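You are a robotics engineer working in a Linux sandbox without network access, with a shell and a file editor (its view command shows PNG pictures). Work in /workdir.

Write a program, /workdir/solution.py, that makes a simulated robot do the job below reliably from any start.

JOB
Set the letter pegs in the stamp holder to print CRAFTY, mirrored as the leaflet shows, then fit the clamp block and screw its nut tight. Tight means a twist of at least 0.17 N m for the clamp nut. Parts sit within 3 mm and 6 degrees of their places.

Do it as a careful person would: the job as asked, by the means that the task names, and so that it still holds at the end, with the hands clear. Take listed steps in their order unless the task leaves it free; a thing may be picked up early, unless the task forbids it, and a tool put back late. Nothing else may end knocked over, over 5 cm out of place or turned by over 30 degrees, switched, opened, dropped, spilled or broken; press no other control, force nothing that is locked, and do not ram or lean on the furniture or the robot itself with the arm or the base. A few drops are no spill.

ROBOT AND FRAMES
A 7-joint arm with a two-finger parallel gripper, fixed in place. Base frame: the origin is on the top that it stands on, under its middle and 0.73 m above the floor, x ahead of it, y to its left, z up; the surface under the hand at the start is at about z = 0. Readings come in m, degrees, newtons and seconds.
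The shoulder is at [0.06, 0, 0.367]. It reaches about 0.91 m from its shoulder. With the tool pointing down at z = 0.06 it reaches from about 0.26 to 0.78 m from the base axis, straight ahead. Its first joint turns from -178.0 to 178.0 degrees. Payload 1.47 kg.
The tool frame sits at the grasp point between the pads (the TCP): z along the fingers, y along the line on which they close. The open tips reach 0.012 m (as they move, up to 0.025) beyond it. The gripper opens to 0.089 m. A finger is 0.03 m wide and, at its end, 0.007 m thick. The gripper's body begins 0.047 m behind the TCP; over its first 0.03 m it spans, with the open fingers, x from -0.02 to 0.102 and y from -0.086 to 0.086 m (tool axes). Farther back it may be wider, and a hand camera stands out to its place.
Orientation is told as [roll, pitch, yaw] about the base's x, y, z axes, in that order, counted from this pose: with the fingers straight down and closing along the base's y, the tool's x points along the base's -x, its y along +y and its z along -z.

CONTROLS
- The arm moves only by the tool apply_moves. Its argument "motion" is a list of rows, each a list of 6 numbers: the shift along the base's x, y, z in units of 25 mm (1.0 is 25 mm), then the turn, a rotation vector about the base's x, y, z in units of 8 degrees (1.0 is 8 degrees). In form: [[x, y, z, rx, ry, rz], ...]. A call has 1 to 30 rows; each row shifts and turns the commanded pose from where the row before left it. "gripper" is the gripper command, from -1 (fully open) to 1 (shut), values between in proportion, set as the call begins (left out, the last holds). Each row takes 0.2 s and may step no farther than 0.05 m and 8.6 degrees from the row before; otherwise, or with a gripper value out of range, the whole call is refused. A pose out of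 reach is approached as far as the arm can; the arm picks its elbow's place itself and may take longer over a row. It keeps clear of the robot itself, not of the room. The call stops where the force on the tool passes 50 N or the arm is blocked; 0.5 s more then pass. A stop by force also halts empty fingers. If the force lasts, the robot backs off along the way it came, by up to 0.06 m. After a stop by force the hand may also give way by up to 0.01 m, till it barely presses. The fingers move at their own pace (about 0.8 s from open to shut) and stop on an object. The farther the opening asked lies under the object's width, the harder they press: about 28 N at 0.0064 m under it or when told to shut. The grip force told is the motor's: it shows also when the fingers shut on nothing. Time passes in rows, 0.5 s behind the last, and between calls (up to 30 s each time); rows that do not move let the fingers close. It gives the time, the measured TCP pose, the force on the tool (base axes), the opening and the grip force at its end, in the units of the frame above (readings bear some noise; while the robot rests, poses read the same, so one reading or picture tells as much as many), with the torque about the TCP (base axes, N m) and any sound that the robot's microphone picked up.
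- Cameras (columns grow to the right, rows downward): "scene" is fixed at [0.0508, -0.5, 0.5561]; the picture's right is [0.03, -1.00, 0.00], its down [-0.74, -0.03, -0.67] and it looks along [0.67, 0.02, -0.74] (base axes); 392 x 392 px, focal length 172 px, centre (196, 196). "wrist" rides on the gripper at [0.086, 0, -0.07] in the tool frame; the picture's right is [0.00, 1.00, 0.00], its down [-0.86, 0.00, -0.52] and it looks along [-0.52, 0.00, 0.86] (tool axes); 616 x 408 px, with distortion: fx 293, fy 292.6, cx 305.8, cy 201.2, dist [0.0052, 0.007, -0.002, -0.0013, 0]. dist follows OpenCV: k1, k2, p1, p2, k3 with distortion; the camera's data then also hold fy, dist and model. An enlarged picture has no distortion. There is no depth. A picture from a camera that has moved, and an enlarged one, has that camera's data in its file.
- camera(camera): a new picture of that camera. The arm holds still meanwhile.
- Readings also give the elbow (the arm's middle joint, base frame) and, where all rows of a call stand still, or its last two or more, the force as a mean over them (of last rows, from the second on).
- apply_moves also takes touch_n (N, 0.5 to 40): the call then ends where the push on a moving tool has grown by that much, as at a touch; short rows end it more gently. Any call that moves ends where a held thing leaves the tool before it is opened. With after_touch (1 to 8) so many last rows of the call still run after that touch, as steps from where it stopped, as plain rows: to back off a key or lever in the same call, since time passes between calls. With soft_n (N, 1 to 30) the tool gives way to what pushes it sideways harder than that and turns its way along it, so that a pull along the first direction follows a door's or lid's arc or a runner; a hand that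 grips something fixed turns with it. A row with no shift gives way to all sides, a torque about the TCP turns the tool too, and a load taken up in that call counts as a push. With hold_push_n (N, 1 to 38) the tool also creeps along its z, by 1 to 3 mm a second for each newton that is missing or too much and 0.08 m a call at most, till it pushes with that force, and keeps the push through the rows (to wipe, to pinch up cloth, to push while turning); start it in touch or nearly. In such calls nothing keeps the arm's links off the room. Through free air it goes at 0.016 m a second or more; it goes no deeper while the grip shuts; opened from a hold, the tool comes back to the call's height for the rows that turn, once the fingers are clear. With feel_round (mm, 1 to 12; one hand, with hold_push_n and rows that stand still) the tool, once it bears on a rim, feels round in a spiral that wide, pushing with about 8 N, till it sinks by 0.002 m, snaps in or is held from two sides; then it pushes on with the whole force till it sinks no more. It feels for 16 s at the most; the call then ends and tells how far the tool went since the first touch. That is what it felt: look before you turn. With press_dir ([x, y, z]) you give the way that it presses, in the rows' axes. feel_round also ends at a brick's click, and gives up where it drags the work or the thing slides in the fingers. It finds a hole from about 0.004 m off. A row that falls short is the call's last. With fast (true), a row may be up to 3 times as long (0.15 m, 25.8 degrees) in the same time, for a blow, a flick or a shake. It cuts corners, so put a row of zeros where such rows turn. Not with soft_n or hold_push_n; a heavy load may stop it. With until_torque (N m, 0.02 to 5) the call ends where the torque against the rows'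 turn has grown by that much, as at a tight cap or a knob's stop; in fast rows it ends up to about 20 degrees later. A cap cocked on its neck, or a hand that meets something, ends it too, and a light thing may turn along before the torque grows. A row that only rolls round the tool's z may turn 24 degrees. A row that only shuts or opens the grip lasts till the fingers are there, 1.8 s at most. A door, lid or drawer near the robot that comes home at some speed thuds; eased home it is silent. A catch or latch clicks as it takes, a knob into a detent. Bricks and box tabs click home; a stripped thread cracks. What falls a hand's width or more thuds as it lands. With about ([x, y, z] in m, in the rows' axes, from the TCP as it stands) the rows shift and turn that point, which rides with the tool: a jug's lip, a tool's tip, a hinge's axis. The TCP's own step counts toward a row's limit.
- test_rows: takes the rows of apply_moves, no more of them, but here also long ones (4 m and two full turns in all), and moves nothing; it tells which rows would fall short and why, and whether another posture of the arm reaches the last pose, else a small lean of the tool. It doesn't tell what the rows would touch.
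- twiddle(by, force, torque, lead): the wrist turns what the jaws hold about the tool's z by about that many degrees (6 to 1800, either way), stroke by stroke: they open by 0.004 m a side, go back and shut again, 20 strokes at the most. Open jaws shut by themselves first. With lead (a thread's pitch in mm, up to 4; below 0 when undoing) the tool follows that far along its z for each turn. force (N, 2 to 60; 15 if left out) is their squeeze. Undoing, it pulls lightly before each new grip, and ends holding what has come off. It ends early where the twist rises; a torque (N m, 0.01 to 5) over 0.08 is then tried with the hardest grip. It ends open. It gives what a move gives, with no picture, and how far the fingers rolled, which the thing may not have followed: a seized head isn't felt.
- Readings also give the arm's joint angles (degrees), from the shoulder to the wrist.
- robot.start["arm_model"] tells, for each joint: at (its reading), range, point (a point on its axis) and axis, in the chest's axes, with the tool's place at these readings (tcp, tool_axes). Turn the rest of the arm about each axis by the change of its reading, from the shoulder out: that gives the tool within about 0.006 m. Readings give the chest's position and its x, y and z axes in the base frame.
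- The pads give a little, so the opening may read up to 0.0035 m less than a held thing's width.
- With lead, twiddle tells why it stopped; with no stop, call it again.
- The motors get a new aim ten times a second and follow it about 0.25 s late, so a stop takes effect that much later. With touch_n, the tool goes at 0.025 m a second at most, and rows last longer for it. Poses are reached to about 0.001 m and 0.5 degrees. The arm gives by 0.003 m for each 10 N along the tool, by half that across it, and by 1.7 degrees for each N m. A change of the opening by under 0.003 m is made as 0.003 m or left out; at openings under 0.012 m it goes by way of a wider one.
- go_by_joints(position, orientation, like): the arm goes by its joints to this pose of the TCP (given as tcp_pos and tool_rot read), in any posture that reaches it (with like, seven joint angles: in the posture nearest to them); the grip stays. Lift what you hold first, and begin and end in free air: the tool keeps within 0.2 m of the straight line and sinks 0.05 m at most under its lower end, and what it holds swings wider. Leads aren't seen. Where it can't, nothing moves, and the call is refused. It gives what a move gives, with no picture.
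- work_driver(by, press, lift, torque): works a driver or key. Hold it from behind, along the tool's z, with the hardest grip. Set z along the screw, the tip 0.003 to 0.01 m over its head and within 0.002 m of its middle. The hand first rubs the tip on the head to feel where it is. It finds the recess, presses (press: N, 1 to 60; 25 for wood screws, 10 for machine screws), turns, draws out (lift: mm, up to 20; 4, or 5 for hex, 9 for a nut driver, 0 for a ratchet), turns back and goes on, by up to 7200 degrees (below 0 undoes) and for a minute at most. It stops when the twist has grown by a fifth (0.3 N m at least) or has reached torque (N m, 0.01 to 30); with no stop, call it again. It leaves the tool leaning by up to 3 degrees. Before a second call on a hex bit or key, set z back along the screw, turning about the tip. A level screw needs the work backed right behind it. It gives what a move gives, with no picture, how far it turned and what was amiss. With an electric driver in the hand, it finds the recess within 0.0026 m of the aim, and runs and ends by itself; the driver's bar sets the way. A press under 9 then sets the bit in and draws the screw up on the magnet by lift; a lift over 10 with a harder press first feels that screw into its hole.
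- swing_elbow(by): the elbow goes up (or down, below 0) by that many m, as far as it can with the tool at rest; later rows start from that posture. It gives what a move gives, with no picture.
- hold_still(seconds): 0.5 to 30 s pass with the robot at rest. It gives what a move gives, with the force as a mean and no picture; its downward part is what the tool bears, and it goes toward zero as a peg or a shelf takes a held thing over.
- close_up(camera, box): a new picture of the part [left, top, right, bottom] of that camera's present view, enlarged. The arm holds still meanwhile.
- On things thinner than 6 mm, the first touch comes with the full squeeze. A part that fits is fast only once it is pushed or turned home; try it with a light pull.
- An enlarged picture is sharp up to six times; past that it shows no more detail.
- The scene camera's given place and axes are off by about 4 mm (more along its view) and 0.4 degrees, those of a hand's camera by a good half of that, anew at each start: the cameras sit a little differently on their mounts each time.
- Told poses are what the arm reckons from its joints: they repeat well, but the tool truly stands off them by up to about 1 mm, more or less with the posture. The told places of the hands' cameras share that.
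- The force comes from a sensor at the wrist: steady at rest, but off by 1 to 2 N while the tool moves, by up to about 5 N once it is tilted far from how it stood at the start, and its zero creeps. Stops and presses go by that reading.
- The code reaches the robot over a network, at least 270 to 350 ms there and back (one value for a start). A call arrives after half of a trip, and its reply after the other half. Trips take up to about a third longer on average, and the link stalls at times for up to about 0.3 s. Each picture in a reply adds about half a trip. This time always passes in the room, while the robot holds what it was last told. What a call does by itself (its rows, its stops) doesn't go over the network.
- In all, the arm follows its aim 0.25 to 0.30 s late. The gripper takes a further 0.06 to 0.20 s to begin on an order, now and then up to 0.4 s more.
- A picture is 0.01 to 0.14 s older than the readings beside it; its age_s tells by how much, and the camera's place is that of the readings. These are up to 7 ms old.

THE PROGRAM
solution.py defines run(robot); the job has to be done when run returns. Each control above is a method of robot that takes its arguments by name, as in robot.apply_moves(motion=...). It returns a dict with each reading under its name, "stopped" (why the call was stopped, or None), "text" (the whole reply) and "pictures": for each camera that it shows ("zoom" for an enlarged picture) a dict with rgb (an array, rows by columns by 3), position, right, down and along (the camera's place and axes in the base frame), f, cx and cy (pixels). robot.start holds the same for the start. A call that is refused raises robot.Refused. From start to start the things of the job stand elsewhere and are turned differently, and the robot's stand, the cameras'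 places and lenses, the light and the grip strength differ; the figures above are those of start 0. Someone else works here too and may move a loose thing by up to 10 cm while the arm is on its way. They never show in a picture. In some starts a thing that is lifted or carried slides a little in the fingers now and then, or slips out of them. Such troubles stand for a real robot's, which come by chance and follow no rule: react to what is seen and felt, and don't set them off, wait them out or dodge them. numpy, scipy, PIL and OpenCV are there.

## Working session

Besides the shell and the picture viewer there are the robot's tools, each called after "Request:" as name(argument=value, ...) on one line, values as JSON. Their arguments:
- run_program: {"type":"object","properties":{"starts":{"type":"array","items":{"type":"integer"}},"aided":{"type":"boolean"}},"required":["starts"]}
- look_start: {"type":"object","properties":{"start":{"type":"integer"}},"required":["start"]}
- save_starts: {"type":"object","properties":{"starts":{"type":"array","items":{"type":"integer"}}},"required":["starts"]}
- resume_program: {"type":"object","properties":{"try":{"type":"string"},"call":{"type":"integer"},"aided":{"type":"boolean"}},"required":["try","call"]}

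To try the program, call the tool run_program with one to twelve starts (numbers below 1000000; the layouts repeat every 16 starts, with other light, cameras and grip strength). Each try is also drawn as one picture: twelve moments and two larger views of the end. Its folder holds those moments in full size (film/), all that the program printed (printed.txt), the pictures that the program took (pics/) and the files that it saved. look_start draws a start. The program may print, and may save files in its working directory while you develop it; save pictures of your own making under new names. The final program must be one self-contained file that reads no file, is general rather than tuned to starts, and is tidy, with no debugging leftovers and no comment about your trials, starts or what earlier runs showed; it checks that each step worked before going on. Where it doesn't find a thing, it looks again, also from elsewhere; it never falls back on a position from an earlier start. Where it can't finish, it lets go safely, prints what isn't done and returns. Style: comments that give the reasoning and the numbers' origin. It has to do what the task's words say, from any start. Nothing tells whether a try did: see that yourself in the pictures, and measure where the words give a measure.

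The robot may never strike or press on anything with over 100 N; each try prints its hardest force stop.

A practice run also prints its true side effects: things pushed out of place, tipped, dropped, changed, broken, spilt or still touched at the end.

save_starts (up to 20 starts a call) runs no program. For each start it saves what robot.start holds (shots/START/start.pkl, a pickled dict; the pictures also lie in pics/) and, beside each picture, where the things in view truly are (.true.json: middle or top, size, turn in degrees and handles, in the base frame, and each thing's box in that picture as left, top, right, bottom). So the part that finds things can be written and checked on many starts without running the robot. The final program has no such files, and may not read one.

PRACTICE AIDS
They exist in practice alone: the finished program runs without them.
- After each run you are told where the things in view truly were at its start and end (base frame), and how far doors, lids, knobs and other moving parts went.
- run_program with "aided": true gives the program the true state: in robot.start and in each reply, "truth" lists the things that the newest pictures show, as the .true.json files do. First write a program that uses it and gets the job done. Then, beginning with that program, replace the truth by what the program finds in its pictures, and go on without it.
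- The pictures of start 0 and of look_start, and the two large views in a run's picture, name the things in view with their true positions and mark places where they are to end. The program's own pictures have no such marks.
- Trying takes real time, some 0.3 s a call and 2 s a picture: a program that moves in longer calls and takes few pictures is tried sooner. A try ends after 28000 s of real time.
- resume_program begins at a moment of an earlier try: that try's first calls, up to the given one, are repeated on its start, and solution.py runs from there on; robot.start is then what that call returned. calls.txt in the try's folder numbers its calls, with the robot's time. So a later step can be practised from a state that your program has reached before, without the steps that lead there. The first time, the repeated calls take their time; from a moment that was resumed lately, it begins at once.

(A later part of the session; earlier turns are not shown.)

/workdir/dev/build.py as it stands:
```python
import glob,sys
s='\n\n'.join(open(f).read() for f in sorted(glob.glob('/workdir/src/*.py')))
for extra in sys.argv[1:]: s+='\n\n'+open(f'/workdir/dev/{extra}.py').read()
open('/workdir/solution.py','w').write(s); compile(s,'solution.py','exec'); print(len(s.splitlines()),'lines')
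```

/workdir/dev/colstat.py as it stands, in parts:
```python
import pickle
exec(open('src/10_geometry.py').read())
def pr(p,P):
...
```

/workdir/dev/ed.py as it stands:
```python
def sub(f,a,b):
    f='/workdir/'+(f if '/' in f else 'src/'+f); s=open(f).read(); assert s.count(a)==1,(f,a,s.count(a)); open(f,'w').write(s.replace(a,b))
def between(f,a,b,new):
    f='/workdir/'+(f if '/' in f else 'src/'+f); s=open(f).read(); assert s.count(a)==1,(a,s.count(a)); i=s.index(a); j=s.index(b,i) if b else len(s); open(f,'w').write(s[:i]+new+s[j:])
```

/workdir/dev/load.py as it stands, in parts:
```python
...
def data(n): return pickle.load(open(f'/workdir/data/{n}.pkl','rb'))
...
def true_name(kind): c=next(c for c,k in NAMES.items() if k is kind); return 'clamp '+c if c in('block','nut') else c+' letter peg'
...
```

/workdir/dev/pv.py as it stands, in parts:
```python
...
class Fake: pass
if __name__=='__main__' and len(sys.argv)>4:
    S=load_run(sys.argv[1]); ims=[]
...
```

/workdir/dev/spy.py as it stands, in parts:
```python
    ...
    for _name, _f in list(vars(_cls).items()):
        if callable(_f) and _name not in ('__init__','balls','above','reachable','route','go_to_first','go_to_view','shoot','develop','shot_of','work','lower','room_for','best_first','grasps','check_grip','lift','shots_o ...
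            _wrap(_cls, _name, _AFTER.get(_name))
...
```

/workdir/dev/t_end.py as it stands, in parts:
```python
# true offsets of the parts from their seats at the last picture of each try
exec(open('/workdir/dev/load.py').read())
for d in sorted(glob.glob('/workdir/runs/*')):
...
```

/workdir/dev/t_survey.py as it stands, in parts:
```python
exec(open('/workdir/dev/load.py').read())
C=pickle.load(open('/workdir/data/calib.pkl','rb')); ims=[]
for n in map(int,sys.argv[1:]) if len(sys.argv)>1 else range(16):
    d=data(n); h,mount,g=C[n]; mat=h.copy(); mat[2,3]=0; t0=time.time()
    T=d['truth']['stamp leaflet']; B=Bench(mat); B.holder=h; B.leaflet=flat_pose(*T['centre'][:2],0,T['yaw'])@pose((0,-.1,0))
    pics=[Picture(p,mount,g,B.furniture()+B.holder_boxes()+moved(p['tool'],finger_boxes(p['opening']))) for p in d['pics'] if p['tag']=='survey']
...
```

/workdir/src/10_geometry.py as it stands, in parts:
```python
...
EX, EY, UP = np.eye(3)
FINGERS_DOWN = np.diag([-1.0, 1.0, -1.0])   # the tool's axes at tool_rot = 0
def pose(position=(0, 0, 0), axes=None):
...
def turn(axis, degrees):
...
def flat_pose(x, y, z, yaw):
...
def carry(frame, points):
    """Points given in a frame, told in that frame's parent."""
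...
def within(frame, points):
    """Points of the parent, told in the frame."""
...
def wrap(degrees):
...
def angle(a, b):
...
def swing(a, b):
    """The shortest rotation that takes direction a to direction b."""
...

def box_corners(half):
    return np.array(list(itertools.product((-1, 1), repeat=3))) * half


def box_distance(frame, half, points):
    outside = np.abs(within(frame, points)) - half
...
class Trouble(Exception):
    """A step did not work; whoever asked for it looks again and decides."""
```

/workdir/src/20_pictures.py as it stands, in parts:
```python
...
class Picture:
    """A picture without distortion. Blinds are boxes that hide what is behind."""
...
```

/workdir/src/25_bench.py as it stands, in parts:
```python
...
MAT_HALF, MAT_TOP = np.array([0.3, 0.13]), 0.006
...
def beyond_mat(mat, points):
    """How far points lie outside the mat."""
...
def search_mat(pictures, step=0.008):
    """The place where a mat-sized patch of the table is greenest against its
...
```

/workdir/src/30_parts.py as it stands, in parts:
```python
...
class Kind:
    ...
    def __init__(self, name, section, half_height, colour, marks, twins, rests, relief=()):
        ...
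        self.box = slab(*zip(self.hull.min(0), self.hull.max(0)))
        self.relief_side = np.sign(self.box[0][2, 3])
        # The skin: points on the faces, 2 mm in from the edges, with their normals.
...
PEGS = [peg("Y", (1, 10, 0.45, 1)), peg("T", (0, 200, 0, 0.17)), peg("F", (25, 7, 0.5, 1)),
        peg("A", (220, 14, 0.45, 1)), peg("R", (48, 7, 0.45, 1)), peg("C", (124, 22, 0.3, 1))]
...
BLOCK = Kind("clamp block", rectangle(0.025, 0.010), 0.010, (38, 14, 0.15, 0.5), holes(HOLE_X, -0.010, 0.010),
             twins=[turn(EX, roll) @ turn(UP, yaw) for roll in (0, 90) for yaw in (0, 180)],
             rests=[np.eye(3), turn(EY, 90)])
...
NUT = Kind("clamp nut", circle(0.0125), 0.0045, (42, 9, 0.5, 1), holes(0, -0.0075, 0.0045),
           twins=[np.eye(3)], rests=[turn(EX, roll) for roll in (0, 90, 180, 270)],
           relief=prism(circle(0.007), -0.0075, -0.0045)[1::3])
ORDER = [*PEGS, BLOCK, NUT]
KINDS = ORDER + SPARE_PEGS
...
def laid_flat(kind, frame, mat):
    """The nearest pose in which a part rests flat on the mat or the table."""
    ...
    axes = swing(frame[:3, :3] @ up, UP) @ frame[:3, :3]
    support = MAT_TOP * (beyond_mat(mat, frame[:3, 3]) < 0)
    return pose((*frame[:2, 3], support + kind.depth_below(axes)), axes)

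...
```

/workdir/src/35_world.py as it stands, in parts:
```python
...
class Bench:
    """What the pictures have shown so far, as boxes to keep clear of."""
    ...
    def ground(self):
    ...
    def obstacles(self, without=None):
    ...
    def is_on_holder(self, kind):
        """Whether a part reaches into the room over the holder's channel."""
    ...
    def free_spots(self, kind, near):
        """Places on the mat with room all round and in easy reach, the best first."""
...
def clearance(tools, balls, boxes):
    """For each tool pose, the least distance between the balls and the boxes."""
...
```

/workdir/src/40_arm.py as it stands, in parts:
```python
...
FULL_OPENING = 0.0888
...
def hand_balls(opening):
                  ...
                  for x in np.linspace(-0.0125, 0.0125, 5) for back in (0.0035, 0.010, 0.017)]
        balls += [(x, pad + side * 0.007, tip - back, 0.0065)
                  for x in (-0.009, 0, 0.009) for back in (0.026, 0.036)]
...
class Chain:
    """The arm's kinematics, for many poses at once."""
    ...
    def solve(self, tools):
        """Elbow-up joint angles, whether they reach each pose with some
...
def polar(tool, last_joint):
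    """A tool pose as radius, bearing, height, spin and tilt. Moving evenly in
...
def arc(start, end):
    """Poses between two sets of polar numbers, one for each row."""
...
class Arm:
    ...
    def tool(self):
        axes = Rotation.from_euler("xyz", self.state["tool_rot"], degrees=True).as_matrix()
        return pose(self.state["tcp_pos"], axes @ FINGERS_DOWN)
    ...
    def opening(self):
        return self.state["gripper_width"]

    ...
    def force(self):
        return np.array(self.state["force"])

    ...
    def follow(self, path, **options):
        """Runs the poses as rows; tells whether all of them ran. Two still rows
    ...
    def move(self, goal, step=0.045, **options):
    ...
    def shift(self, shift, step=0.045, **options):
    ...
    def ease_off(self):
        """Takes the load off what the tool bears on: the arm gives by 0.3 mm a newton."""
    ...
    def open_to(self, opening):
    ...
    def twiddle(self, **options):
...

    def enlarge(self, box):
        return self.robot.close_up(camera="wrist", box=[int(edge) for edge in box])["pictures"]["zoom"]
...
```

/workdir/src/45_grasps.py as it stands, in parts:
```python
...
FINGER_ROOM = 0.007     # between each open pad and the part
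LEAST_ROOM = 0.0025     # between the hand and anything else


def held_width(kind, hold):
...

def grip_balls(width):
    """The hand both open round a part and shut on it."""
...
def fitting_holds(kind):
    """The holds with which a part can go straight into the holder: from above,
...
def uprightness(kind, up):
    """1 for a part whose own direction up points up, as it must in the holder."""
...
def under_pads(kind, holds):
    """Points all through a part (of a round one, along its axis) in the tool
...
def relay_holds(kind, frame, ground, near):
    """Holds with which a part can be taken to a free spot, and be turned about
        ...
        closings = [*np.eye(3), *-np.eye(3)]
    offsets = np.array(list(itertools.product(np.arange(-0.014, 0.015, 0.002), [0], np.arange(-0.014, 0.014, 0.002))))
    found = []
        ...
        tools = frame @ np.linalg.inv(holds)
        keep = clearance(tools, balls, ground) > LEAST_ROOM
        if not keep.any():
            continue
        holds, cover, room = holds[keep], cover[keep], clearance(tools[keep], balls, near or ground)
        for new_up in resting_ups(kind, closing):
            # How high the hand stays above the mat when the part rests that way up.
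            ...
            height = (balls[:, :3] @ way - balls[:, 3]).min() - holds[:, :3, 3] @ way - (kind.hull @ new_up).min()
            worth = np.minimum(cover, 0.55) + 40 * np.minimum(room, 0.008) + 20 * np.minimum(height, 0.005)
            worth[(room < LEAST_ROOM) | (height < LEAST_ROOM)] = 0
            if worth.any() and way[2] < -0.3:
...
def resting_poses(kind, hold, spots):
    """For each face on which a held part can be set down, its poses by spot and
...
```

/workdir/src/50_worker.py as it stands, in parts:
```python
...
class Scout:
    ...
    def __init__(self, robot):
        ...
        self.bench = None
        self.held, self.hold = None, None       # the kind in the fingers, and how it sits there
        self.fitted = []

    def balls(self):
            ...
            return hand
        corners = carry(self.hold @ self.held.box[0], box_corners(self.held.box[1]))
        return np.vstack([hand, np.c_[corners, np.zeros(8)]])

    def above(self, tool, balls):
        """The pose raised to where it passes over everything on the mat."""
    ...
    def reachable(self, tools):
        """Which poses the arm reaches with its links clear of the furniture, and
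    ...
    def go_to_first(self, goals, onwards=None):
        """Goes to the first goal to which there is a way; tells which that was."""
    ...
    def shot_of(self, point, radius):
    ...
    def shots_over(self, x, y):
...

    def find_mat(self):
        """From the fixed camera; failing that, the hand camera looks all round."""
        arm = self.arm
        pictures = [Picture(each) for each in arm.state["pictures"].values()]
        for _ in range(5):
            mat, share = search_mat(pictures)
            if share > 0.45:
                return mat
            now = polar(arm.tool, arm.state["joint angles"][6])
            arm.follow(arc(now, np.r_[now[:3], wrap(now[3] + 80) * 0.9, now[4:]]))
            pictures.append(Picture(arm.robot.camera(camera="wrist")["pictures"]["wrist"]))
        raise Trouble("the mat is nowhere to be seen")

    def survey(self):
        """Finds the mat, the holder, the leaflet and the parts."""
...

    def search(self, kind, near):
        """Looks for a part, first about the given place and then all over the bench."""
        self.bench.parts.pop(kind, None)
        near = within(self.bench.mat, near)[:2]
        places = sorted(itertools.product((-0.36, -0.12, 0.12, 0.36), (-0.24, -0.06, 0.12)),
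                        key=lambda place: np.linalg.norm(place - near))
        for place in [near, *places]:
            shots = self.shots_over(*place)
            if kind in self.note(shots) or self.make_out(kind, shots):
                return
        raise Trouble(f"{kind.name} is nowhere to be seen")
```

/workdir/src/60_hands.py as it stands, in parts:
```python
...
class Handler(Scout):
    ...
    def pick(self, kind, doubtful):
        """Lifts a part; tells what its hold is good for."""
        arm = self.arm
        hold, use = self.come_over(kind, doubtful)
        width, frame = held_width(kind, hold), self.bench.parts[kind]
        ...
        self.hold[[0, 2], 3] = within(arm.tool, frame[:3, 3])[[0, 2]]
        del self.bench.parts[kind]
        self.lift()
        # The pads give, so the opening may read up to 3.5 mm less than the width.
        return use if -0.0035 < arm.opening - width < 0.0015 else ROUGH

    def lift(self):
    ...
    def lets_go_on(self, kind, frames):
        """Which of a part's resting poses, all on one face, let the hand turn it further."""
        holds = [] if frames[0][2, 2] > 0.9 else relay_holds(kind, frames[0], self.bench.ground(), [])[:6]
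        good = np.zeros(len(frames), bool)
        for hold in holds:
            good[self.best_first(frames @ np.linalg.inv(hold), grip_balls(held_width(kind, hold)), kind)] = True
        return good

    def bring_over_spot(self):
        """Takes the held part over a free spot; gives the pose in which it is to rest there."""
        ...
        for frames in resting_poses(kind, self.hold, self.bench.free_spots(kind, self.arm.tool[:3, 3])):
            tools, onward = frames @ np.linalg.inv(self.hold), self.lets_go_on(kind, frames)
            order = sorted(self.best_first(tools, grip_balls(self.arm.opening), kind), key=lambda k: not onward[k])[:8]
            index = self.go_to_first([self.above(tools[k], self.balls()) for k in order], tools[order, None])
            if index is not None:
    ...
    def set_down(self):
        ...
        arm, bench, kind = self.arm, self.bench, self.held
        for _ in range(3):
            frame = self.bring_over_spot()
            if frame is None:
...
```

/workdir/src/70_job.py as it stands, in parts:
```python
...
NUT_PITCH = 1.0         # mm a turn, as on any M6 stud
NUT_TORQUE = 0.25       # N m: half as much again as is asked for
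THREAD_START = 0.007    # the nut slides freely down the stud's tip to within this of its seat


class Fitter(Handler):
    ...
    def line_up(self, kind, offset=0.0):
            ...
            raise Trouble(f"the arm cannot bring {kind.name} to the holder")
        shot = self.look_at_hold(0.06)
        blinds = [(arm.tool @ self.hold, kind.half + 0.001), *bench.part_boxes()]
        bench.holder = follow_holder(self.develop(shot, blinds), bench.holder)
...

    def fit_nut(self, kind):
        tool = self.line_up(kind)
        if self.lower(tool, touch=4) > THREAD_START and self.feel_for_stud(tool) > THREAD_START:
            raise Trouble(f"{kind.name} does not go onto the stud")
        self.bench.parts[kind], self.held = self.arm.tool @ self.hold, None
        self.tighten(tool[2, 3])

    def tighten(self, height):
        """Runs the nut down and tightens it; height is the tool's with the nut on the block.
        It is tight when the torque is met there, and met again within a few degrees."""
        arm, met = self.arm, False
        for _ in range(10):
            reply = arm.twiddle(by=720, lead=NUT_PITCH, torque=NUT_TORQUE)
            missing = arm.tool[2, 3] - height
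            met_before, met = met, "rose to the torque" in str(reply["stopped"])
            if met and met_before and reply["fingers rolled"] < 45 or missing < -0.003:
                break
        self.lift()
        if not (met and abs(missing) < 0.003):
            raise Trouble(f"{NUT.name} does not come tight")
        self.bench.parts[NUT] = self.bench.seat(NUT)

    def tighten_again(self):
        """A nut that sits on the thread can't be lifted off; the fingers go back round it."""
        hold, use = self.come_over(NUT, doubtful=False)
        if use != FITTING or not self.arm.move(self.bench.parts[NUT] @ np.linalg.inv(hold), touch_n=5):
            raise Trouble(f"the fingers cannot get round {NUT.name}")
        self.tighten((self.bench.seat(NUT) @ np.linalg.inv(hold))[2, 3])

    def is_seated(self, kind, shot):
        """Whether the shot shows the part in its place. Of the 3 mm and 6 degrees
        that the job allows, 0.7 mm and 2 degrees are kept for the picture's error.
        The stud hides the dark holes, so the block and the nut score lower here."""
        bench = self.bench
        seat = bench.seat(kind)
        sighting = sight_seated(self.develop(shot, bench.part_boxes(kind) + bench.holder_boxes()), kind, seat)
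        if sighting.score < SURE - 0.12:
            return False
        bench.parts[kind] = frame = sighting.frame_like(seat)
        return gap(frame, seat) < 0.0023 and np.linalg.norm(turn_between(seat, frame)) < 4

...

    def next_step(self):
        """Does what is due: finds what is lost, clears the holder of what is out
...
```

```bash
cd /workdir; grep -h twiddle runs/017_start3/log.txt | cut -c1-260 | head -14; grep -o "'mean[^']*'" -r runs/0*/printed.txt | sort | uniq -c | head -3; cat > /tmp/e3.py <<'E'
exec(open('/workdir/dev/ed.py').read())
sub('30_parts.py','''    support = MAT_TOP * (beyond_mat(mat, frame[:3, 3]) < 0)
''','''    if kind is BLOCK and axes[2, 2] < -0.5:     # the block is the same either way up
        axes = axes @ turn(EX, 180)
    support = MAT_TOP * (beyond_mat(mat, frame[:3, 3]) < 0)
''')
sub('60_hands.py','''        holds = [] if frames[0][2, 2] > 0.9 else relay_holds(kind, frames[0], self.bench.ground(), [])[:6]
        good = np.zeros(len(frames), bool)
        for hold in holds:
            good[self.best_first(frames @ np.linalg.inv(hold), grip_balls(held_width(kind, hold)), kind)] = True
        return good
''','''        good = np.zeros(len(frames), bool)
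        if uprightness(kind, frames[0][2, :3]) < 0.9:
            for hold in relay_holds(kind, frames[0], self.bench.ground(), [])[:4]:
                good[self.best_first(frames @ np.linalg.inv(hold), grip_balls(held_width(kind, hold)), kind)] = True
        return good
''')
sub('10_geometry.py','''    """A step did not work; whoever asked for it looks again and decides."""
''','''    """A step did not work; whoever asked for it looks again and decides."""


class Hopeless(Exception):
    """Trying again would not help."""
''')
sub('50_worker.py','''        self.held, self.hold = None, None       # the kind in the fingers, and how it sits there
''','''        self.held, self.hold, self.use = None, None, None   # what the fingers hold, how, and to what end
''')
between('50_worker.py','    def search(self, kind, near):','','''    def search(self, kind, near):
        """Looks for a part about the given place, then all over the bench, and then again from other places."""
        self.bench.parts.pop(kind, None)
        near = within(self.bench.mat, near)[:2]
        sweeps = [sorted(itertools.product(xs, ys), key=lambda place: np.linalg.norm(place - near))
                  for xs, ys in (((-0.36, -0.12, 0.12, 0.36), (-0.24, -0.06, 0.12)),
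                                 ((-0.5, -0.25, 0, 0.25, 0.5), (-0.33, -0.15, 0.04)))]
        for place in [near, *sweeps[0], *sweeps[1]]:
            shots = self.shots_over(*place)
            if kind in self.note(shots) or self.make_out(kind, shots):
                return
        raise Hopeless(f"{kind.name} is nowhere to be seen")
''')
between('50_worker.py','    def find_mat(self):','    def survey(','''    def find_mat(self):
        """From the fixed camera; failing that, the hand camera looks all round."""
        arm = self.arm
        pictures = [Picture(arm.picture("scene"))]
        for _ in range(6):
            pictures.append(Picture(arm.picture("wrist")))
            mat, share = search_mat(pictures)
            if share > 0.45:
                return mat
            now = polar(arm.tool, arm.state["joint angles"][6])
            arm.follow(arc(now, np.r_[now[:3], wrap(now[3] + 80) * 0.9, now[4:]]))
        raise Trouble("the mat is nowhere to be seen")

''')
sub('40_arm.py','''    def enlarge(self, box):''','''    def picture(self, camera):
        return self.robot.camera(camera=camera)["pictures"][camera]

    def enlarge(self, box):''')
sub('60_hands.py','''        """Lifts a part; tells what its hold is good for."""
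        arm = self.arm
        hold, use = self.come_over(kind, doubtful)''','''        """Takes a part and lifts it."""
        arm = self.arm
        hold, use = self.come_over(kind, doubtful)''')
sub('60_hands.py','''        del self.bench.parts[kind]
        self.lift()
        # The pads give, so the opening may read up to 3.5 mm less than the width.
        return use if -0.0035 < arm.opening - width < 0.0015 else ROUGH
''','''        self.use = use
        del self.bench.parts[kind]
        self.lift()
        # The pads give, so the opening may read up to 3.5 mm less than the width.
        if not -0.0035 < arm.opening - width < 0.0015:
            self.use = ROUGH
''')
sub('60_hands.py','''        for _ in range(3):
            frame = self.bring_over_spot()''','''        for _ in range(0 if self.use == ROUGH else 3):
            frame = self.bring_over_spot()''')

sub('70_job.py','''NUT_TORQUE = 0.25       # N m: half as much again as is asked for
THREAD_START = 0.007    # the nut slides freely down the stud's tip to within this of its seat
''','''# N m, one for each run of two turns; the nut needs about six turns. 0.25 is half as
# much again as is asked for, and the lower ones are for a grip that slips before that.
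NUT_TORQUES = (0.25,) * 6 + (0.22, 0.22, 0.2, 0.2)
# The stud stands 11 mm above the block; a nut that is 3 mm lower than that has slipped over its tip.
ON_STUD = 0.008
''')
sub('70_job.py','''        shot = self.look_at_hold(0.06)
''','''        shot, is_clear = self.look_at_hold(0.06)
        if not is_clear:
            raise Trouble(f"{kind.name} is not seen clearly in the fingers")
''')
between('70_job.py','    def fit_nut(self, kind):','    def is_seated(','''    def fit_nut(self, kind):
        arm = self.arm
        tool = self.line_up(kind)
        hanging = arm.force[2]
        if self.lower(tool, touch=4) > ON_STUD and self.feel_for_stud(tool) > ON_STUD:
            # A light pull settles it: a nut that has caught the thread brings
            # the holder's 2 N along, and must not be lifted any farther.
            arm.ease_off()
            arm.shift(0.003 * UP, step=0.001)
            if arm.force[2] > hanging - 1:
                raise Trouble(f"{kind.name} does not go onto the stud")
            arm.shift(-0.003 * UP, step=0.001)
        self.bench.parts[kind], self.held = arm.tool @ self.hold, None
        self.tighten()

    def round_nut(self, axes):
        """The tool's pose over the nut, at the height that the nut has when it is down."""
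        height = (self.bench.seat(NUT) @ np.linalg.inv(fitting_holds(NUT)[0]))[2, 3]
        return pose((*self.bench.parts[NUT][:2, 3], height), swing(axes[:, 2], -UP) @ axes)

    def tighten(self):
        """Runs the nut down, till the torque has been met twice. The pads are long
        enough to hold it all the way from one height, to which they go back for each run."""
        arm, width, times_met = self.arm, 2 * NUT.half[0], 0
        for torque in NUT_TORQUES:
            arm.open_to(width + 2 * FINGER_ROOM)
            arm.move(self.round_nut(arm.tool[:3, :3]), touch_n=5)
            arm.open_to(0)
            if times_met == 2 or abs(arm.opening - width) > 0.0035:
                break
            times_met += "rose to the torque" in str(arm.twiddle(by=720, lead=NUT_PITCH, torque=torque)["stopped"])
        is_there = abs(arm.opening - width) < 0.0035
        arm.open_to(width + 2 * FINGER_ROOM)
        self.lift()
        if times_met < 2:
            if not is_there:
                del self.bench.parts[NUT]
            raise Trouble(f"{NUT.name} does not come tight")
        self.bench.parts[NUT] = self.bench.seat(NUT)

    def tighten_again(self):
        """A nut that sits on the thread can't be lifted off; the fingers go back round it."""
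        tools = np.array([self.round_nut(turn(UP, spin) @ FINGERS_DOWN) for spin in range(0, 360, 15)])
        good, last_joint = self.reachable(tools)
        tools = tools[np.argsort(np.abs(last_joint) + 1000 * ~good)[:6]]
        if self.go_to_first([self.above(tool, self.balls()) for tool in tools], tools[:, None]) is None:
            raise Trouble(f"the fingers cannot get round {NUT.name}")
        self.tighten()

''')
between('70_job.py','    def next_step(self):','','''    def confirm(self, kind):
        """Checks the part just fitted, and the whole row before the block and after the nut."""
        bench = self.bench
        self.fitted.append(kind)
        seat = bench.seat(kind)
        is_seated = kind is not NUT and self.is_seated(kind, self.shot_of(seat[:3, 3], 0.05))
        if is_seated and kind in PEGS:
            # A peg that seems to lie beyond its seat has pushed the holder along within its cleats.
            bench.holder = bench.holder @ pose((0.7 * min(within(seat, bench.parts[kind][:3, 3])[0], 0), 0, 0))
        if not is_seated or kind is PEGS[-1]:
            self.review()
        if kind not in self.fitted:
            raise Trouble(f"{ORDER[len(self.fitted)].name} is not in its place")

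    def next_step(self):
        """Does what is due: finds what is lost, clears the holder of what is out
        of place, or brings the next part."""
        bench = self.bench
        for kind in ORDER:
            if kind not in bench.parts:
                self.search(kind, self.arm.tool[:3, 3])
        doubtful, self.doubtful = self.doubtful, False
        if doubtful and self.fitted and not self.strays():
            self.review()
        due, strays = ORDER[len(self.fitted)], self.strays()
        # The stray on top, or else the one nearest to the open end, is in nobody's way.
        kind = max(strays or [due], key=lambda each: within(bench.holder, bench.parts[each][:3, 3]) @ (1, 0, 10))
        x, y, z = within(bench.seat(NUT), bench.parts[NUT][:3, 3])
        if np.hypot(x, y) < 0.003 and z < ON_STUD + 0.002 and bench.parts[NUT][2, 2] > 0.95:
            if due is not NUT:
                raise Hopeless(f"{due.name} is out of place, with the nut already on")
            self.tighten_again()
            return self.confirm(NUT)
        self.pick(kind, doubtful)
        if strays or self.use != FITTING:
            self.doubtful = bool(strays)
            return self.set_down()
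        {BLOCK: self.fit_block, NUT: self.fit_nut}.get(kind, self.fit_peg)(kind)
        self.confirm(kind)

    def strays(self):
        return [kind for kind in ORDER if kind not in self.fitted and self.bench.is_on_holder(kind)]

    def recover(self):
        """Leaves the hand empty and clear of everything."""
        self.arm.follow([])     # fingers that have lost their part need a moment to shut
        for remedy in (self.check_grip, self.lift, self.set_down, self.let_go):
            try:
                if self.held:
                    remedy()
            except Trouble as trouble:
                print(f"While freeing the hand: {trouble}.")
        if self.arm.opening < 0.03:
            self.arm.open_to(0.034)
        self.lift()

    def work(self):
        """Eight parts take eight steps if all goes well; the rest are for turning parts and for mishaps."""
        setbacks, is_surveyed = 0, False
        for _ in range(60):
            try:
                if not is_surveyed:
                    self.survey()
                    is_surveyed = True
                self.next_step()
            except (Trouble, self.arm.robot.Refused) as trouble:
                print(f"Setback: {trouble}.")
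                setbacks, self.doubtful = setbacks + 1, True
                self.recover()
            if len(self.fitted) == len(ORDER):
                return
            if setbacks == (20 if is_surveyed else 3):
                break
        raise Hopeless("too much has gone wrong")


def run(robot):
    fitter = Fitter(robot)
    try:
        fitter.work()
        print("The stamp is set and its nut is tight.")
    except (Hopeless, robot.Refused) as reason:
        fitter.recover()
        missing = [kind.name for kind in ORDER if kind not in fitter.fitted]
        print(f"Stopped: {reason}. Not done: {', '.join(missing)}.")
''')
sub('dev/spy.py',"'lift','shots_over')","'lift','shots_over','strays','round_nut','lets_go_on','confirm','next_step')")
E
python /tmp/e3.py && python dev/build.py spy
```

```text
 909.4 #456    . twiddle {'by': 720, 'lead': 1.0, 'torque': 0.25} z0.0833 w0.0380 F [-0.29, -0.44, 0.83] q7 156  {'fingers rolled': 720.0, 'strokes': 5}
 959.1 #457    . twiddle {'by': 720, 'lead': 1.0, 'torque': 0.25} z0.0826 w0.0380 F [-0.42, -0.53, 0.84] q7 156  {'fingers rolled': 720.0, 'strokes': 5}
1014.8 #458    . twiddle {'by': 720, 'lead': 1.0, 'torque': 0.25} z0.0818 w0.0377 F [-0.71, -0.29, 0.77] q7 156  {'fingers rolled': 720.0, 'strokes': 5}
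1035.6 #459    . twiddle {'by': 720, 'lead': 1.0, 'torque': 0.25} z0.0816 w0.0368 F [-0.46, -0.28, 0.67] q7 19 the twist at the wrist rose to the torque asked fo {'fingers rolled': 10.0, 'strokes': 2}
1052.0 #460    . twiddle {'by': 720, 'lead': 1.0, 'torque': 0.25} z0.0851 w0.0000 F [-0.65, -0.37, 0.87] q7 -7 the grip shut on nothing {'fingers rolled': 29.0, 'strokes': 1}
1054.4 #461    . twiddle {'by': 720, 'lead': 1.0, 'torque': 0.25} z0.0851 w0.0000 F [-0.68, -0.36, 0.88] q7 -7 the jaws are shut, and hold nothing {'fingers rolled': 0.0, 'strokes': 0}
1056.8 #462    . twiddle {'by': 720, 'lead': 1.0, 'torque': 0.25} z0.0851 w0.0000 F [-0.67, -0.35, 0.86] q7 -7 the jaws are shut, and hold nothing {'fingers rolled': 0.0, 'strokes': 0}
1059.1 #463    . twiddle {'by': 720, 'lead': 1.0, 'torque': 0.25} z0.0851 w0.0000 F [-0.7, -0.37, 0.86] q7 -7 the jaws are shut, and hold nothing {'fingers rolled': 0.0, 'strokes': 0}
1061.5 #464    . twiddle {'by': 720, 'lead': 1.0, 'torque': 0.25} z0.0851 w0.0000 F [-0.66, -0.39, 0.82] q7 -7 the jaws are shut, and hold nothing {'fingers rolled': 0.0, 'strokes': 0}
1064.0 #465    . twiddle {'by': 720, 'lead': 1.0, 'torque': 0.25} z0.0851 w0.0000 F [-0.7, -0.35, 0.8] q7 -7 the jaws are shut, and hold nothing {'fingers rolled': 0.0, 'strokes': 0}
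1132.1 #485    . twiddle {'by': 720, 'lead': 1.0, 'torque': 0.25} z0.0780 w0.0377 F [-0.79, -0.5, 0.76] q7 61 the twist at the wrist rose to the torque asked fo {'fingers rolled': 301.0, 'strokes': 5}
1158.8 #486    . twiddle {'by': 720, 'lead': 1.0, 'torque': 0.25} z0.0782 w0.0377 F [-0.83, -0.41, 0.85] q7 13 the twist at the wrist rose to the torque asked fo {'fingers rolled': 179.0, 'strokes': 4}
1172.2 #487    . twiddle {'by': 720, 'lead': 1.0, 'torque': 0.25} z0.0778 w0.0377 F [-0.85, -0.5, 0.92] q7 40 the twist at the wrist rose to the torque asked fo {'fingers rolled': 21.0, 'strokes': 2}
     81 runs/006_start0/printed.txt:'mean force'
     28 runs/007_start0/printed.txt:'mean force'
      1 runs/011_start2/printed.txt:'mean force'
1937 lines
```

```bash
cd /workdir; cat > /tmp/e4.py <<'E'
exec(open('/workdir/dev/ed.py').read())
between('70_job.py','        arm, width, times_met = self.arm','    def tighten_again(','''        arm, width, times_met = self.arm, 2 * NUT.half[0], 0
        for torque in NUT_TORQUES:
            arm.open_to(width + 2 * FINGER_ROOM)
            arm.move(self.round_nut(arm.tool[:3, :3]), touch_n=5)
            arm.open_to(0)
            if not grips(arm.opening, width):
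                del self.bench.parts[NUT]
                raise Trouble(f"{NUT.name} is not between the fingers")
            times_met += "rose to the torque" in str(arm.twiddle(by=720, lead=NUT_PITCH, torque=torque)["stopped"])
            if times_met == 2:
                self.bench.parts[NUT] = self.bench.seat(NUT)
                arm.open_to(width + 2 * FINGER_ROOM)
                return self.lift()
        raise Trouble(f"{NUT.name} does not come tight")

''')
sub('60_hands.py','''        # The pads give, so the opening may read up to 3.5 mm less than the width.
        if not -0.0035 < arm.opening - width < 0.0015:
''','''        if not grips(arm.opening, width):
''')
sub('45_grasps.py','''def grip_balls(width):''','''def grips(opening, width):
    """The pads give, so the opening may read up to 3.5 mm less than the width held."""
    return -0.0035 < opening - width < 0.0015


def grip_balls(width):''')
sub('40_arm.py','return np.array(self.state["force"])','return np.array(self.state.get("mean force", self.state["force"]))')
sub('70_job.py','''        if self.arm.opening < 0.03:
            self.arm.open_to(0.034)
''','''        # No part is wider than the nut's 25 mm across the way that it is held in the holder.
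        self.arm.open_to(max(self.arm.opening, 0.025 + FINGER_ROOM))
''')
E
python /tmp/e4.py; python dev/build.py spy; cat > dev/t_plan.py <<'E'
# kinematic mock: how many relays till a part can be fitted. t_plan.py seed count
exec(open('/workdir/dev/load.py').read())
from multiprocessing import Pool
C=pickle.load(open('/workdir/data/calib.pkl','rb'))
class R:
    class Refused(Exception): pass
    def __init__(s,n): s.start=pickle.load(open(f'/workdir/shots/{n}/start.pkl','rb')); s.st=dict(s.start); s.chain=Chain(s.start)
    def apply_moves(s,motion,gripper=None,**k):
        st=s.st=dict(s.st,stopped=None); Rm=Rotation.from_euler('xyz',st['tool_rot'],degrees=True); p=np.array(st['tcp_pos'])
        for r in motion: p=p+np.array(r[:3])*.025; Rm=Rotation.from_rotvec(np.array(r[3:])*8,degrees=True)*Rm
        st['tcp_pos']=p; st['tool_rot']=Rm.as_euler('xyz',degrees=True)
        j,g,e,w=s.chain.solve([pose(p,Rm.as_matrix()@FINGERS_DOWN)]); st['joint angles']=j[0]; st['elbow']=e[0]
        if gripper is not None: st['gripper_width']=st['gripper_width']-2*FINGER_ROOM if gripper>=1 else (1-gripper)/2*FULL_OPENING
        return st
    def test_rows(s,**k): return ''
class Mock(Fitter):
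    def note(s,shots): return s.bench.parts
    def examine(s,*a): return True
    def shot_of(s,*a): return None
    def look_at_hold(s,*a): return None,True
    def put_aside(s): raise Trouble('put aside (%s)'%s.use)
def one(seed):
    rng=np.random.default_rng(seed); n=seed%16; d=data(n); h,mount,g=C[n]; mat=h.copy(); mat[2,3]=0
    T=d['truth']['stamp leaflet']; B=Bench(mat); B.holder=h; B.leaflet=flat_pose(*T['centre'][:2],0,T['yaw'])@pose((0,-.1,0))
    kind=ORDER[rng.choice([0,3,5,6,6,7,7])]
    for k in KINDS:
        t=d['truth'][true_name(k)]; B.parts[k]=B.seat(k) if k in ORDER[:ORDER.index(kind)] else flat_pose(*t['centre'],t['yaw'])
    while True:
        f=laid_flat(kind,pose(carry(mat,(rng.uniform(-.3,.3),rng.uniform(-.17,.13),0))*(1,1,0)+(0,0,.02),Rotation.random(random_state=rng).as_matrix()),mat)
        if min(box_distance(*b,carry(f,kind.hull)).min() for b in B.obstacles(kind))>0.001 and abs(beyond_mat(mat,f[:3,3]))>.02: break
    B.parts[kind]=f; room=min(box_distance(*b,carry(f,kind.hull)).min() for b in B.obstacles(kind))
    W=Mock(R(n)); W.bench=B; W.arm.follow([]); ups=[]; t=time.time(); msg=''
    try:
        for _ in range(7):
            ups.append(int(round(B.parts[kind][2,2]))); W.pick(kind,False)
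            if W.use==FITTING: break
            W.set_down()
    except Trouble as e: msg=str(e)
    return seed,kind.name,ups,msg,np.round(within(mat,f[:3,3])[:2],2),'r %.2f room %.0f t %.0f'%(np.hypot(*f[:2,3]),room*1e3,time.time()-t)
if __name__=='__main__':
    import collections,os
    res=Pool(os.cpu_count()).map(one,range(int(sys.argv[1]),int(sys.argv[1])+int(sys.argv[2])))
    print(collections.Counter((r[1].split()[0 if 'peg' in r[1] else 1],str(r[2]),r[3]) for r in res))
    for r in res:
        if r[3] or len(r[2])>3-r[2][0]: print(*r)
E
nproc; time OMP_NUM_THREADS=1 timeout 550 python dev/t_plan.py 0 96
```

```text
1939 lines
2
Counter({('peg', '[0, 1]', ''): 19, ('block', '[0, 1]', ''): 18, ('nut', '[0]', 'put aside (turning)'): 18, ('nut', '[1]', ''): 9, ('block', '[1]', ''): 6, ('peg', '[-1, 0, 1]', ''): 5, ('nut', '[0, 0, 0, 0, 0, 0, 0]', ''): 5, ('nut', '[-1, -1, -1, -1, -1, -1, -1]', ''): 4, ('peg', '[0, 0, 1]', ''): 4, ('block', '[1, 1]', ''): 3, ('block', '[0, 0, 1]', ''): 2, ('peg', '[1, 1]', ''): 2, ('nut', '[0]', 'the hand cannot get at clamp nut'): 1})
2 clamp nut [-1, -1, -1, -1, -1, -1, -1]  [-0.12  0.07] r 0.42 room 45 t 17
7 clamp nut [0] put aside (turning) [0.24 0.06] r 0.59 room 106 t 2
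10 clamp nut [0] put aside (turning) [-0.18  0.08] r 0.43 room 35 t 2
13 clamp nut [0] put aside (turning) [0.21 0.07] r 0.44 room 95 t 2
15 clamp nut [0] put aside (turning) [ 0.19 -0.07] r 0.54 room 29 t 2
17 clamp nut [-1, -1, -1, -1, -1, -1, -1]  [-0.2 -0. ] r 0.32 room 54 t 18
18 clamp nut [0] put aside (turning) [-0.22 -0.06] r 0.25 room 56 t 2
20 clamp nut [0] put aside (turning) [-0.25 -0.03] r 0.26 room 78 t 2
26 clamp nut [0] put aside (turning) [-0.2 -0. ] r 0.35 room 54 t 2
33 clamp nut [0, 0, 0, 0, 0, 0, 0]  [0.04 0.1 ] r 0.55 room 56 t 6
39 clamp nut [0] the hand cannot get at clamp nut [-0.16 -0.1 ] r 0.23 room 2 t 1
45 clamp nut [0] put aside (turning) [0.02 0.06] r 0.54 room 24 t 2
50 clamp nut [-1, -1, -1, -1, -1, -1, -1]  [ 0.2  -0.01] r 0.65 room 63 t 16
52 clamp nut [0] put aside (turning) [-0.26 -0.02] r 0.27 room 70 t 2
53 clamp nut [0, 0, 0, 0, 0, 0, 0]  [ 0.18 -0.06] r 0.63 room 23 t 6
55 clamp nut [0] put aside (turning) [ 0.22 -0.1 ] r 0.48 room 65 t 2
59 clamp nut [0] put aside (turning) [0.   0.07] r 0.54 room 35 t 2
67 clamp nut [0] put aside (turning) [-0.22 -0.02] r 0.36 room 69 t 2
71 clamp nut [0] put aside (turning) [0.02 0.06] r 0.45 room 23 t 2
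72 clamp nut [0] put aside (turning) [-0.27 -0.08] r 0.20 room 49 t 2
78 clamp nut [-1, -1, -1, -1, -1, -1, -1]  [ 0.25 -0.01] r 0.64 room 97 t 15
80 clamp nut [0] put aside (turning) [-0.29 -0.16] r 0.24 room 37 t 2
82 clamp nut [0, 0, 0, 0, 0, 0, 0]  [ 0.21 -0.1 ] r 0.63 room 56 t 6
83 clamp nut [0] put aside (turning) [-0.27  0.02] r 0.37 room 42 t 2
86 clamp nut [0] put aside (turning) [-0.19  0.01] r 0.38 room 42 t 2
89 clamp nut [0] put aside (turning) [0.16 0.05] r 0.60 room 63 t 2
91 clamp nut [0, 0, 0, 0, 0, 0, 0]  [0.25 0.08] r 0.73 room 93 t 6
93 clamp nut [0, 0, 0, 0, 0, 0, 0]  [-0.04  0.06] r 0.58 room 24 t 6
real	1m50.943s
user	3m12.413s
sys	0m14.052s
```

```bash
cd /workdir; cat > /tmp/e5.py <<'E'
exec(open('/workdir/dev/ed.py').read())
sub('30_parts.py','''        self.relief_side = ''','''        self.corners = np.array([(*point, z) for z in (self.hull[:, 2].min(), self.hull[:, 2].max()) for point in section])
        self.relief_side = ''')
sub('50_worker.py','''        corners = carry(self.hold @ self.held.box[0], box_corners(self.held.box[1]))
        return np.vstack([hand, np.c_[corners, np.zeros(8)]])''','''        return np.vstack([hand, np.pad(carry(self.hold, self.held.corners), ((0, 0), (0, 1)))])''')
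sub('10_geometry.py','''def box_corners(half):
    return np.array(list(itertools.product((-1, 1), repeat=3))) * half


''','')
sub('45_grasps.py','''LEAST_ROOM = 0.0025     # between the hand and anything else
''','''LEAST_ROOM = 0.0025     # between the hand and what is beside it
LEAST_HEIGHT = 0.001    # between the hand and what is under it, where a touch would stop it
''')
sub('45_grasps.py','keep = clearance(tools, balls, ground) > LEAST_ROOM','keep = clearance(tools, balls, ground) > LEAST_HEIGHT')
sub('45_grasps.py','''        holds, cover, room = holds[keep], cover[keep], clearance(tools[keep], balls, near or ground)
''','''        holds, cover = holds[keep], cover[keep]
        room = clearance(tools[keep], balls, near) if near else np.ones(len(holds))
''')
sub('45_grasps.py','(height < LEAST_ROOM)] = 0','(height < LEAST_HEIGHT)] = 0')
sub('45_grasps.py','''            worth = np.minimum(cover, 0.55) + 40 * np.minimum(room, 0.008) + 20 * np.minimum(height, 0.005)
''','''            worth = np.minimum(cover, 0.55) + 40 * np.minimum(room, 0.008) + 20 * np.minimum(np.minimum(height, above), 0.005)
''')
sub('45_grasps.py','''        keep = clearance(tools, balls, ground) > LEAST_HEIGHT
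''','''        above = clearance(tools, balls, ground)
        keep = above > LEAST_HEIGHT
''')
sub('45_grasps.py','holds, cover = holds[keep], cover[keep]\n','holds, cover, above = holds[keep], cover[keep], above[keep]\n')
sub('45_grasps.py','''    offsets = np.array(list(itertools.product(np.arange(-0.014, 0.015, 0.002), [0], np.arange(-0.014, 0.014, 0.002))))''','''    steps = np.arange(-0.014, 0.0141, 0.001 if kind.is_round else 0.002)
    offsets = np.array(list(itertools.product(steps, [0], steps)))''')
E
python /tmp/e5.py; sed -i 's/rng.choice(\[0,3,5,6,6,7,7\])/rng.choice([0,3,5,6,6,7,7]) if len(sys.argv)<4 else int(sys.argv[3])/' dev/t_plan.py; time OMP_NUM_THREADS=1 timeout 550 python dev/t_plan.py 0 24 7
```

```text
Counter({('nut', '[0, 1]', ''): 12, ('nut', '[0, 0, 0, 0, 0, 0, 0]', ''): 3, ('nut', '[0, 0, 1]', ''): 2, ('nut', '[-1, -1, 0, 1]', ''): 2, ('nut', '[0]', 'put aside (rough)'): 2, ('nut', '[-1, 0, 0, 0, 0, 0, 0]', ''): 1, ('nut', '[-1, 0, 1]', ''): 1, ('nut', '[1]', ''): 1})
5 clamp nut [0, 0, 0, 0, 0, 0, 0]  [0.18 0.07] r 0.69 room 94 t 15
6 clamp nut [0, 0, 0, 0, 0, 0, 0]  [ 0.02 -0.07] r 0.46 room 29 t 15
10 clamp nut [-1, 0, 0, 0, 0, 0, 0]  [ 0.27 -0.11] r 0.62 room 116 t 17
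16 clamp nut [0] put aside (rough) [ 0.04 -0.04] r 0.57 room 2 t 1
18 clamp nut [0] put aside (rough) [-0.06  0.05] r 0.44 room 7 t 2
19 clamp nut [0, 0, 0, 0, 0, 0, 0]  [-0.05  0.11] r 0.57 room 64 t 15
real	1m11.266s
user	1m56.349s
sys	0m8.248s
```

```bash
cd /workdir; cat > /tmp/d1.py <<'E'
import sys; sys.argv=['x','0','1','7']
exec(open('/workdir/dev/t_plan.py').read().split("if __name__")[0])
_p=Mock.pick
def pick(s,kind,d):
    f=s.bench.parts[kind]; _p(s,kind,d); h=s.hold
    print('up',f[2,:3],'hold',h[:3,3]*1e3,'pitch %.0f'%angle((f@np.linalg.inv(h))[:3,2],-UP),'axis in tool',h[:3,2],'cover %.2f'%under_pads(kind,h[None])[1].mean())
    for frames in resting_poses(kind,h,s.bench.free_spots(kind,s.arm.tool[:3,3])):
        t=frames@np.linalg.inv(h); print('   ',frames[0][2,:3],'room',s.room_for(t,grip_balls(s.arm.opening),kind).max()*1e3,s.reachable(t)[0].mean())
Mock.pick=pick
one(5)
E
python /tmp/d1.py | head -12
```

```text
up [-0.59  0.81  0.  ] hold [ 0.    0.   17.89] pitch 0 axis in tool [-1.  0. -0.] cover 1.00
    [-0.59  0.81  0.  ] room 7.429532728430959 0.9305555555555556
up [-0.59  0.81  0.  ] hold [ 0.    0.   17.89] pitch 0 axis in tool [-1.  0. -0.] cover 1.00
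    [-0.59  0.81  0.  ] room 7.429532728430956 0.9305555555555556
up [-0.59  0.81  0.  ] hold [ 0.    0.   17.89] pitch 0 axis in tool [-1.  0. -0.] cover 1.00
    [-0.59  0.81  0.  ] room 7.429532728430956 0.9305555555555556
up [-0.59  0.81  0.  ] hold [ 0.    0.   17.89] pitch 0 axis in tool [-1.  0. -0.] cover 1.00
    [-0.59  0.81  0.  ] room 7.429532728430956 0.9305555555555556
up [-0.59  0.81  0.  ] hold [ 0.    0.   17.89] pitch 0 axis in tool [-1.  0. -0.] cover 1.00
    [-0.59  0.81  0.  ] room 7.429532728430956 0.9305555555555556
up [-0.59  0.81  0.  ] hold [ 0.    0.   17.89] pitch 0 axis in tool [-1.  0. -0.] cover 1.00
    [-0.59  0.81  0.  ] room 7.429532728430956 0.9305555555555556
```

```bash
cd /workdir; cat > /tmp/e6.py <<'E'
exec(open('/workdir/dev/ed.py').read())
sub('40_arm.py','''        balls += [(x, pad + side * 0.007, tip - back, 0.0065)''','''        balls += [(x, pad + side * 0.0035, tip - 0.001, 0.001) for x in (-0.0143, 0.0143)]
        balls += [(x, pad + side * 0.007, tip - back, 0.0065)''')
sub('45_grasps.py','''LEAST_HEIGHT = 0.001    # between the hand and what is under it, where a touch would stop it
''','''LEAST_HEIGHT = 0.0007   # between the hand and what is under it, where a touch would stop it
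# The wide pads can't turn the flat nut over and also stand it right on the mat; they let it go this much higher.
NUT_GAP = 0.006
''')
sub('45_grasps.py','(height < LEAST_HEIGHT)] = 0','(height < LEAST_HEIGHT - NUT_GAP * kind.is_round)] = 0')
sub('60_hands.py','''            tools, onward = frames @ np.linalg.inv(self.hold), self.lets_go_on(kind, frames)
            order = sorted(self.best_first(tools, grip_balls(self.arm.opening), kind), key=lambda k: not onward[k])[:8]
''','''            onward, balls = self.lets_go_on(kind, frames), grip_balls(self.arm.opening)
            height = clearance(frames[:1] @ np.linalg.inv(self.hold), balls, self.bench.ground())[0]
            frames[:, 2, 3] += np.clip(LEAST_HEIGHT - height, 0, NUT_GAP + 0.001)
            tools = frames @ np.linalg.inv(self.hold)
            order = sorted(self.best_first(tools, balls, kind), key=lambda k: not onward[k])[:8]
''')
E
python /tmp/e6.py; time OMP_NUM_THREADS=1 timeout 550 python dev/t_plan.py 0 24 7; sed -i 's/^one(5)/one(5);one(10)/' /tmp/d1.py; python /tmp/d1.py | head -20
```

```text
Counter({('nut', '[0, 1]', ''): 14, ('nut', '[-1, 0, 1]', ''): 4, ('nut', '[0, 0, 1]', ''): 3, ('nut', '[0]', 'put aside (rough)'): 2, ('nut', '[1]', ''): 1})
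16 clamp nut [0] put aside (rough) [ 0.04 -0.04] r 0.57 room 2 t 1
18 clamp nut [0] put aside (rough) [-0.06  0.05] r 0.44 room 7 t 2
up [-0.59  0.81  0.  ] hold [-2.    0.   22.89] pitch 50 axis in tool [-0.64  0.   -0.77] cover 0.64
    [0. 0. 1.] room -2.743482481009621 0.8611111111111112
    [-0.59  0.81  0.  ] room 3.3643984683810095 0.75
up [-0. -0.  1.] hold [ 0.    0.   21.88] pitch 0 axis in tool [ 0.  0. -1.] cover 0.71
    [0. 0. 1.] room 6.500000000000001 0.9305555555555556
up [-0. -0. -1.] hold [-12.     0.    22.88] pitch 70 axis in tool [-0.94  0.    0.34] cover 0.57
    [-0.85 -0.53  0.  ] room 3.555003981667286 0.9583333333333334
    [ 0.  0. -1.] room 2.996686828866754 0.5555555555555556
up [-0.85 -0.53 -0.  ] hold [-2.    0.   22.88] pitch 50 axis in tool [-0.64  0.   -0.77] cover 0.64
    [0. 0. 1.] room -2.7434824810095266 0.6527777777777778
    [-0.85 -0.53  0.  ] room 3.424692111868333 0.6805555555555556
up [ 0. -0.  1.] hold [ 0.    0.   21.88] pitch 0 axis in tool [ 0.  0. -1.] cover 0.71
    [0. 0. 1.] room 6.49999999999999 0.9166666666666666
real	0m33.063s
user	0m56.689s
sys	0m4.316s
```

```bash
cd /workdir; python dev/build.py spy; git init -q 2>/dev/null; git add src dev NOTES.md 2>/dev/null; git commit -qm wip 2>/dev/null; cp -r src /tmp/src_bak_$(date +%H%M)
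```

```text
1945 lines
```

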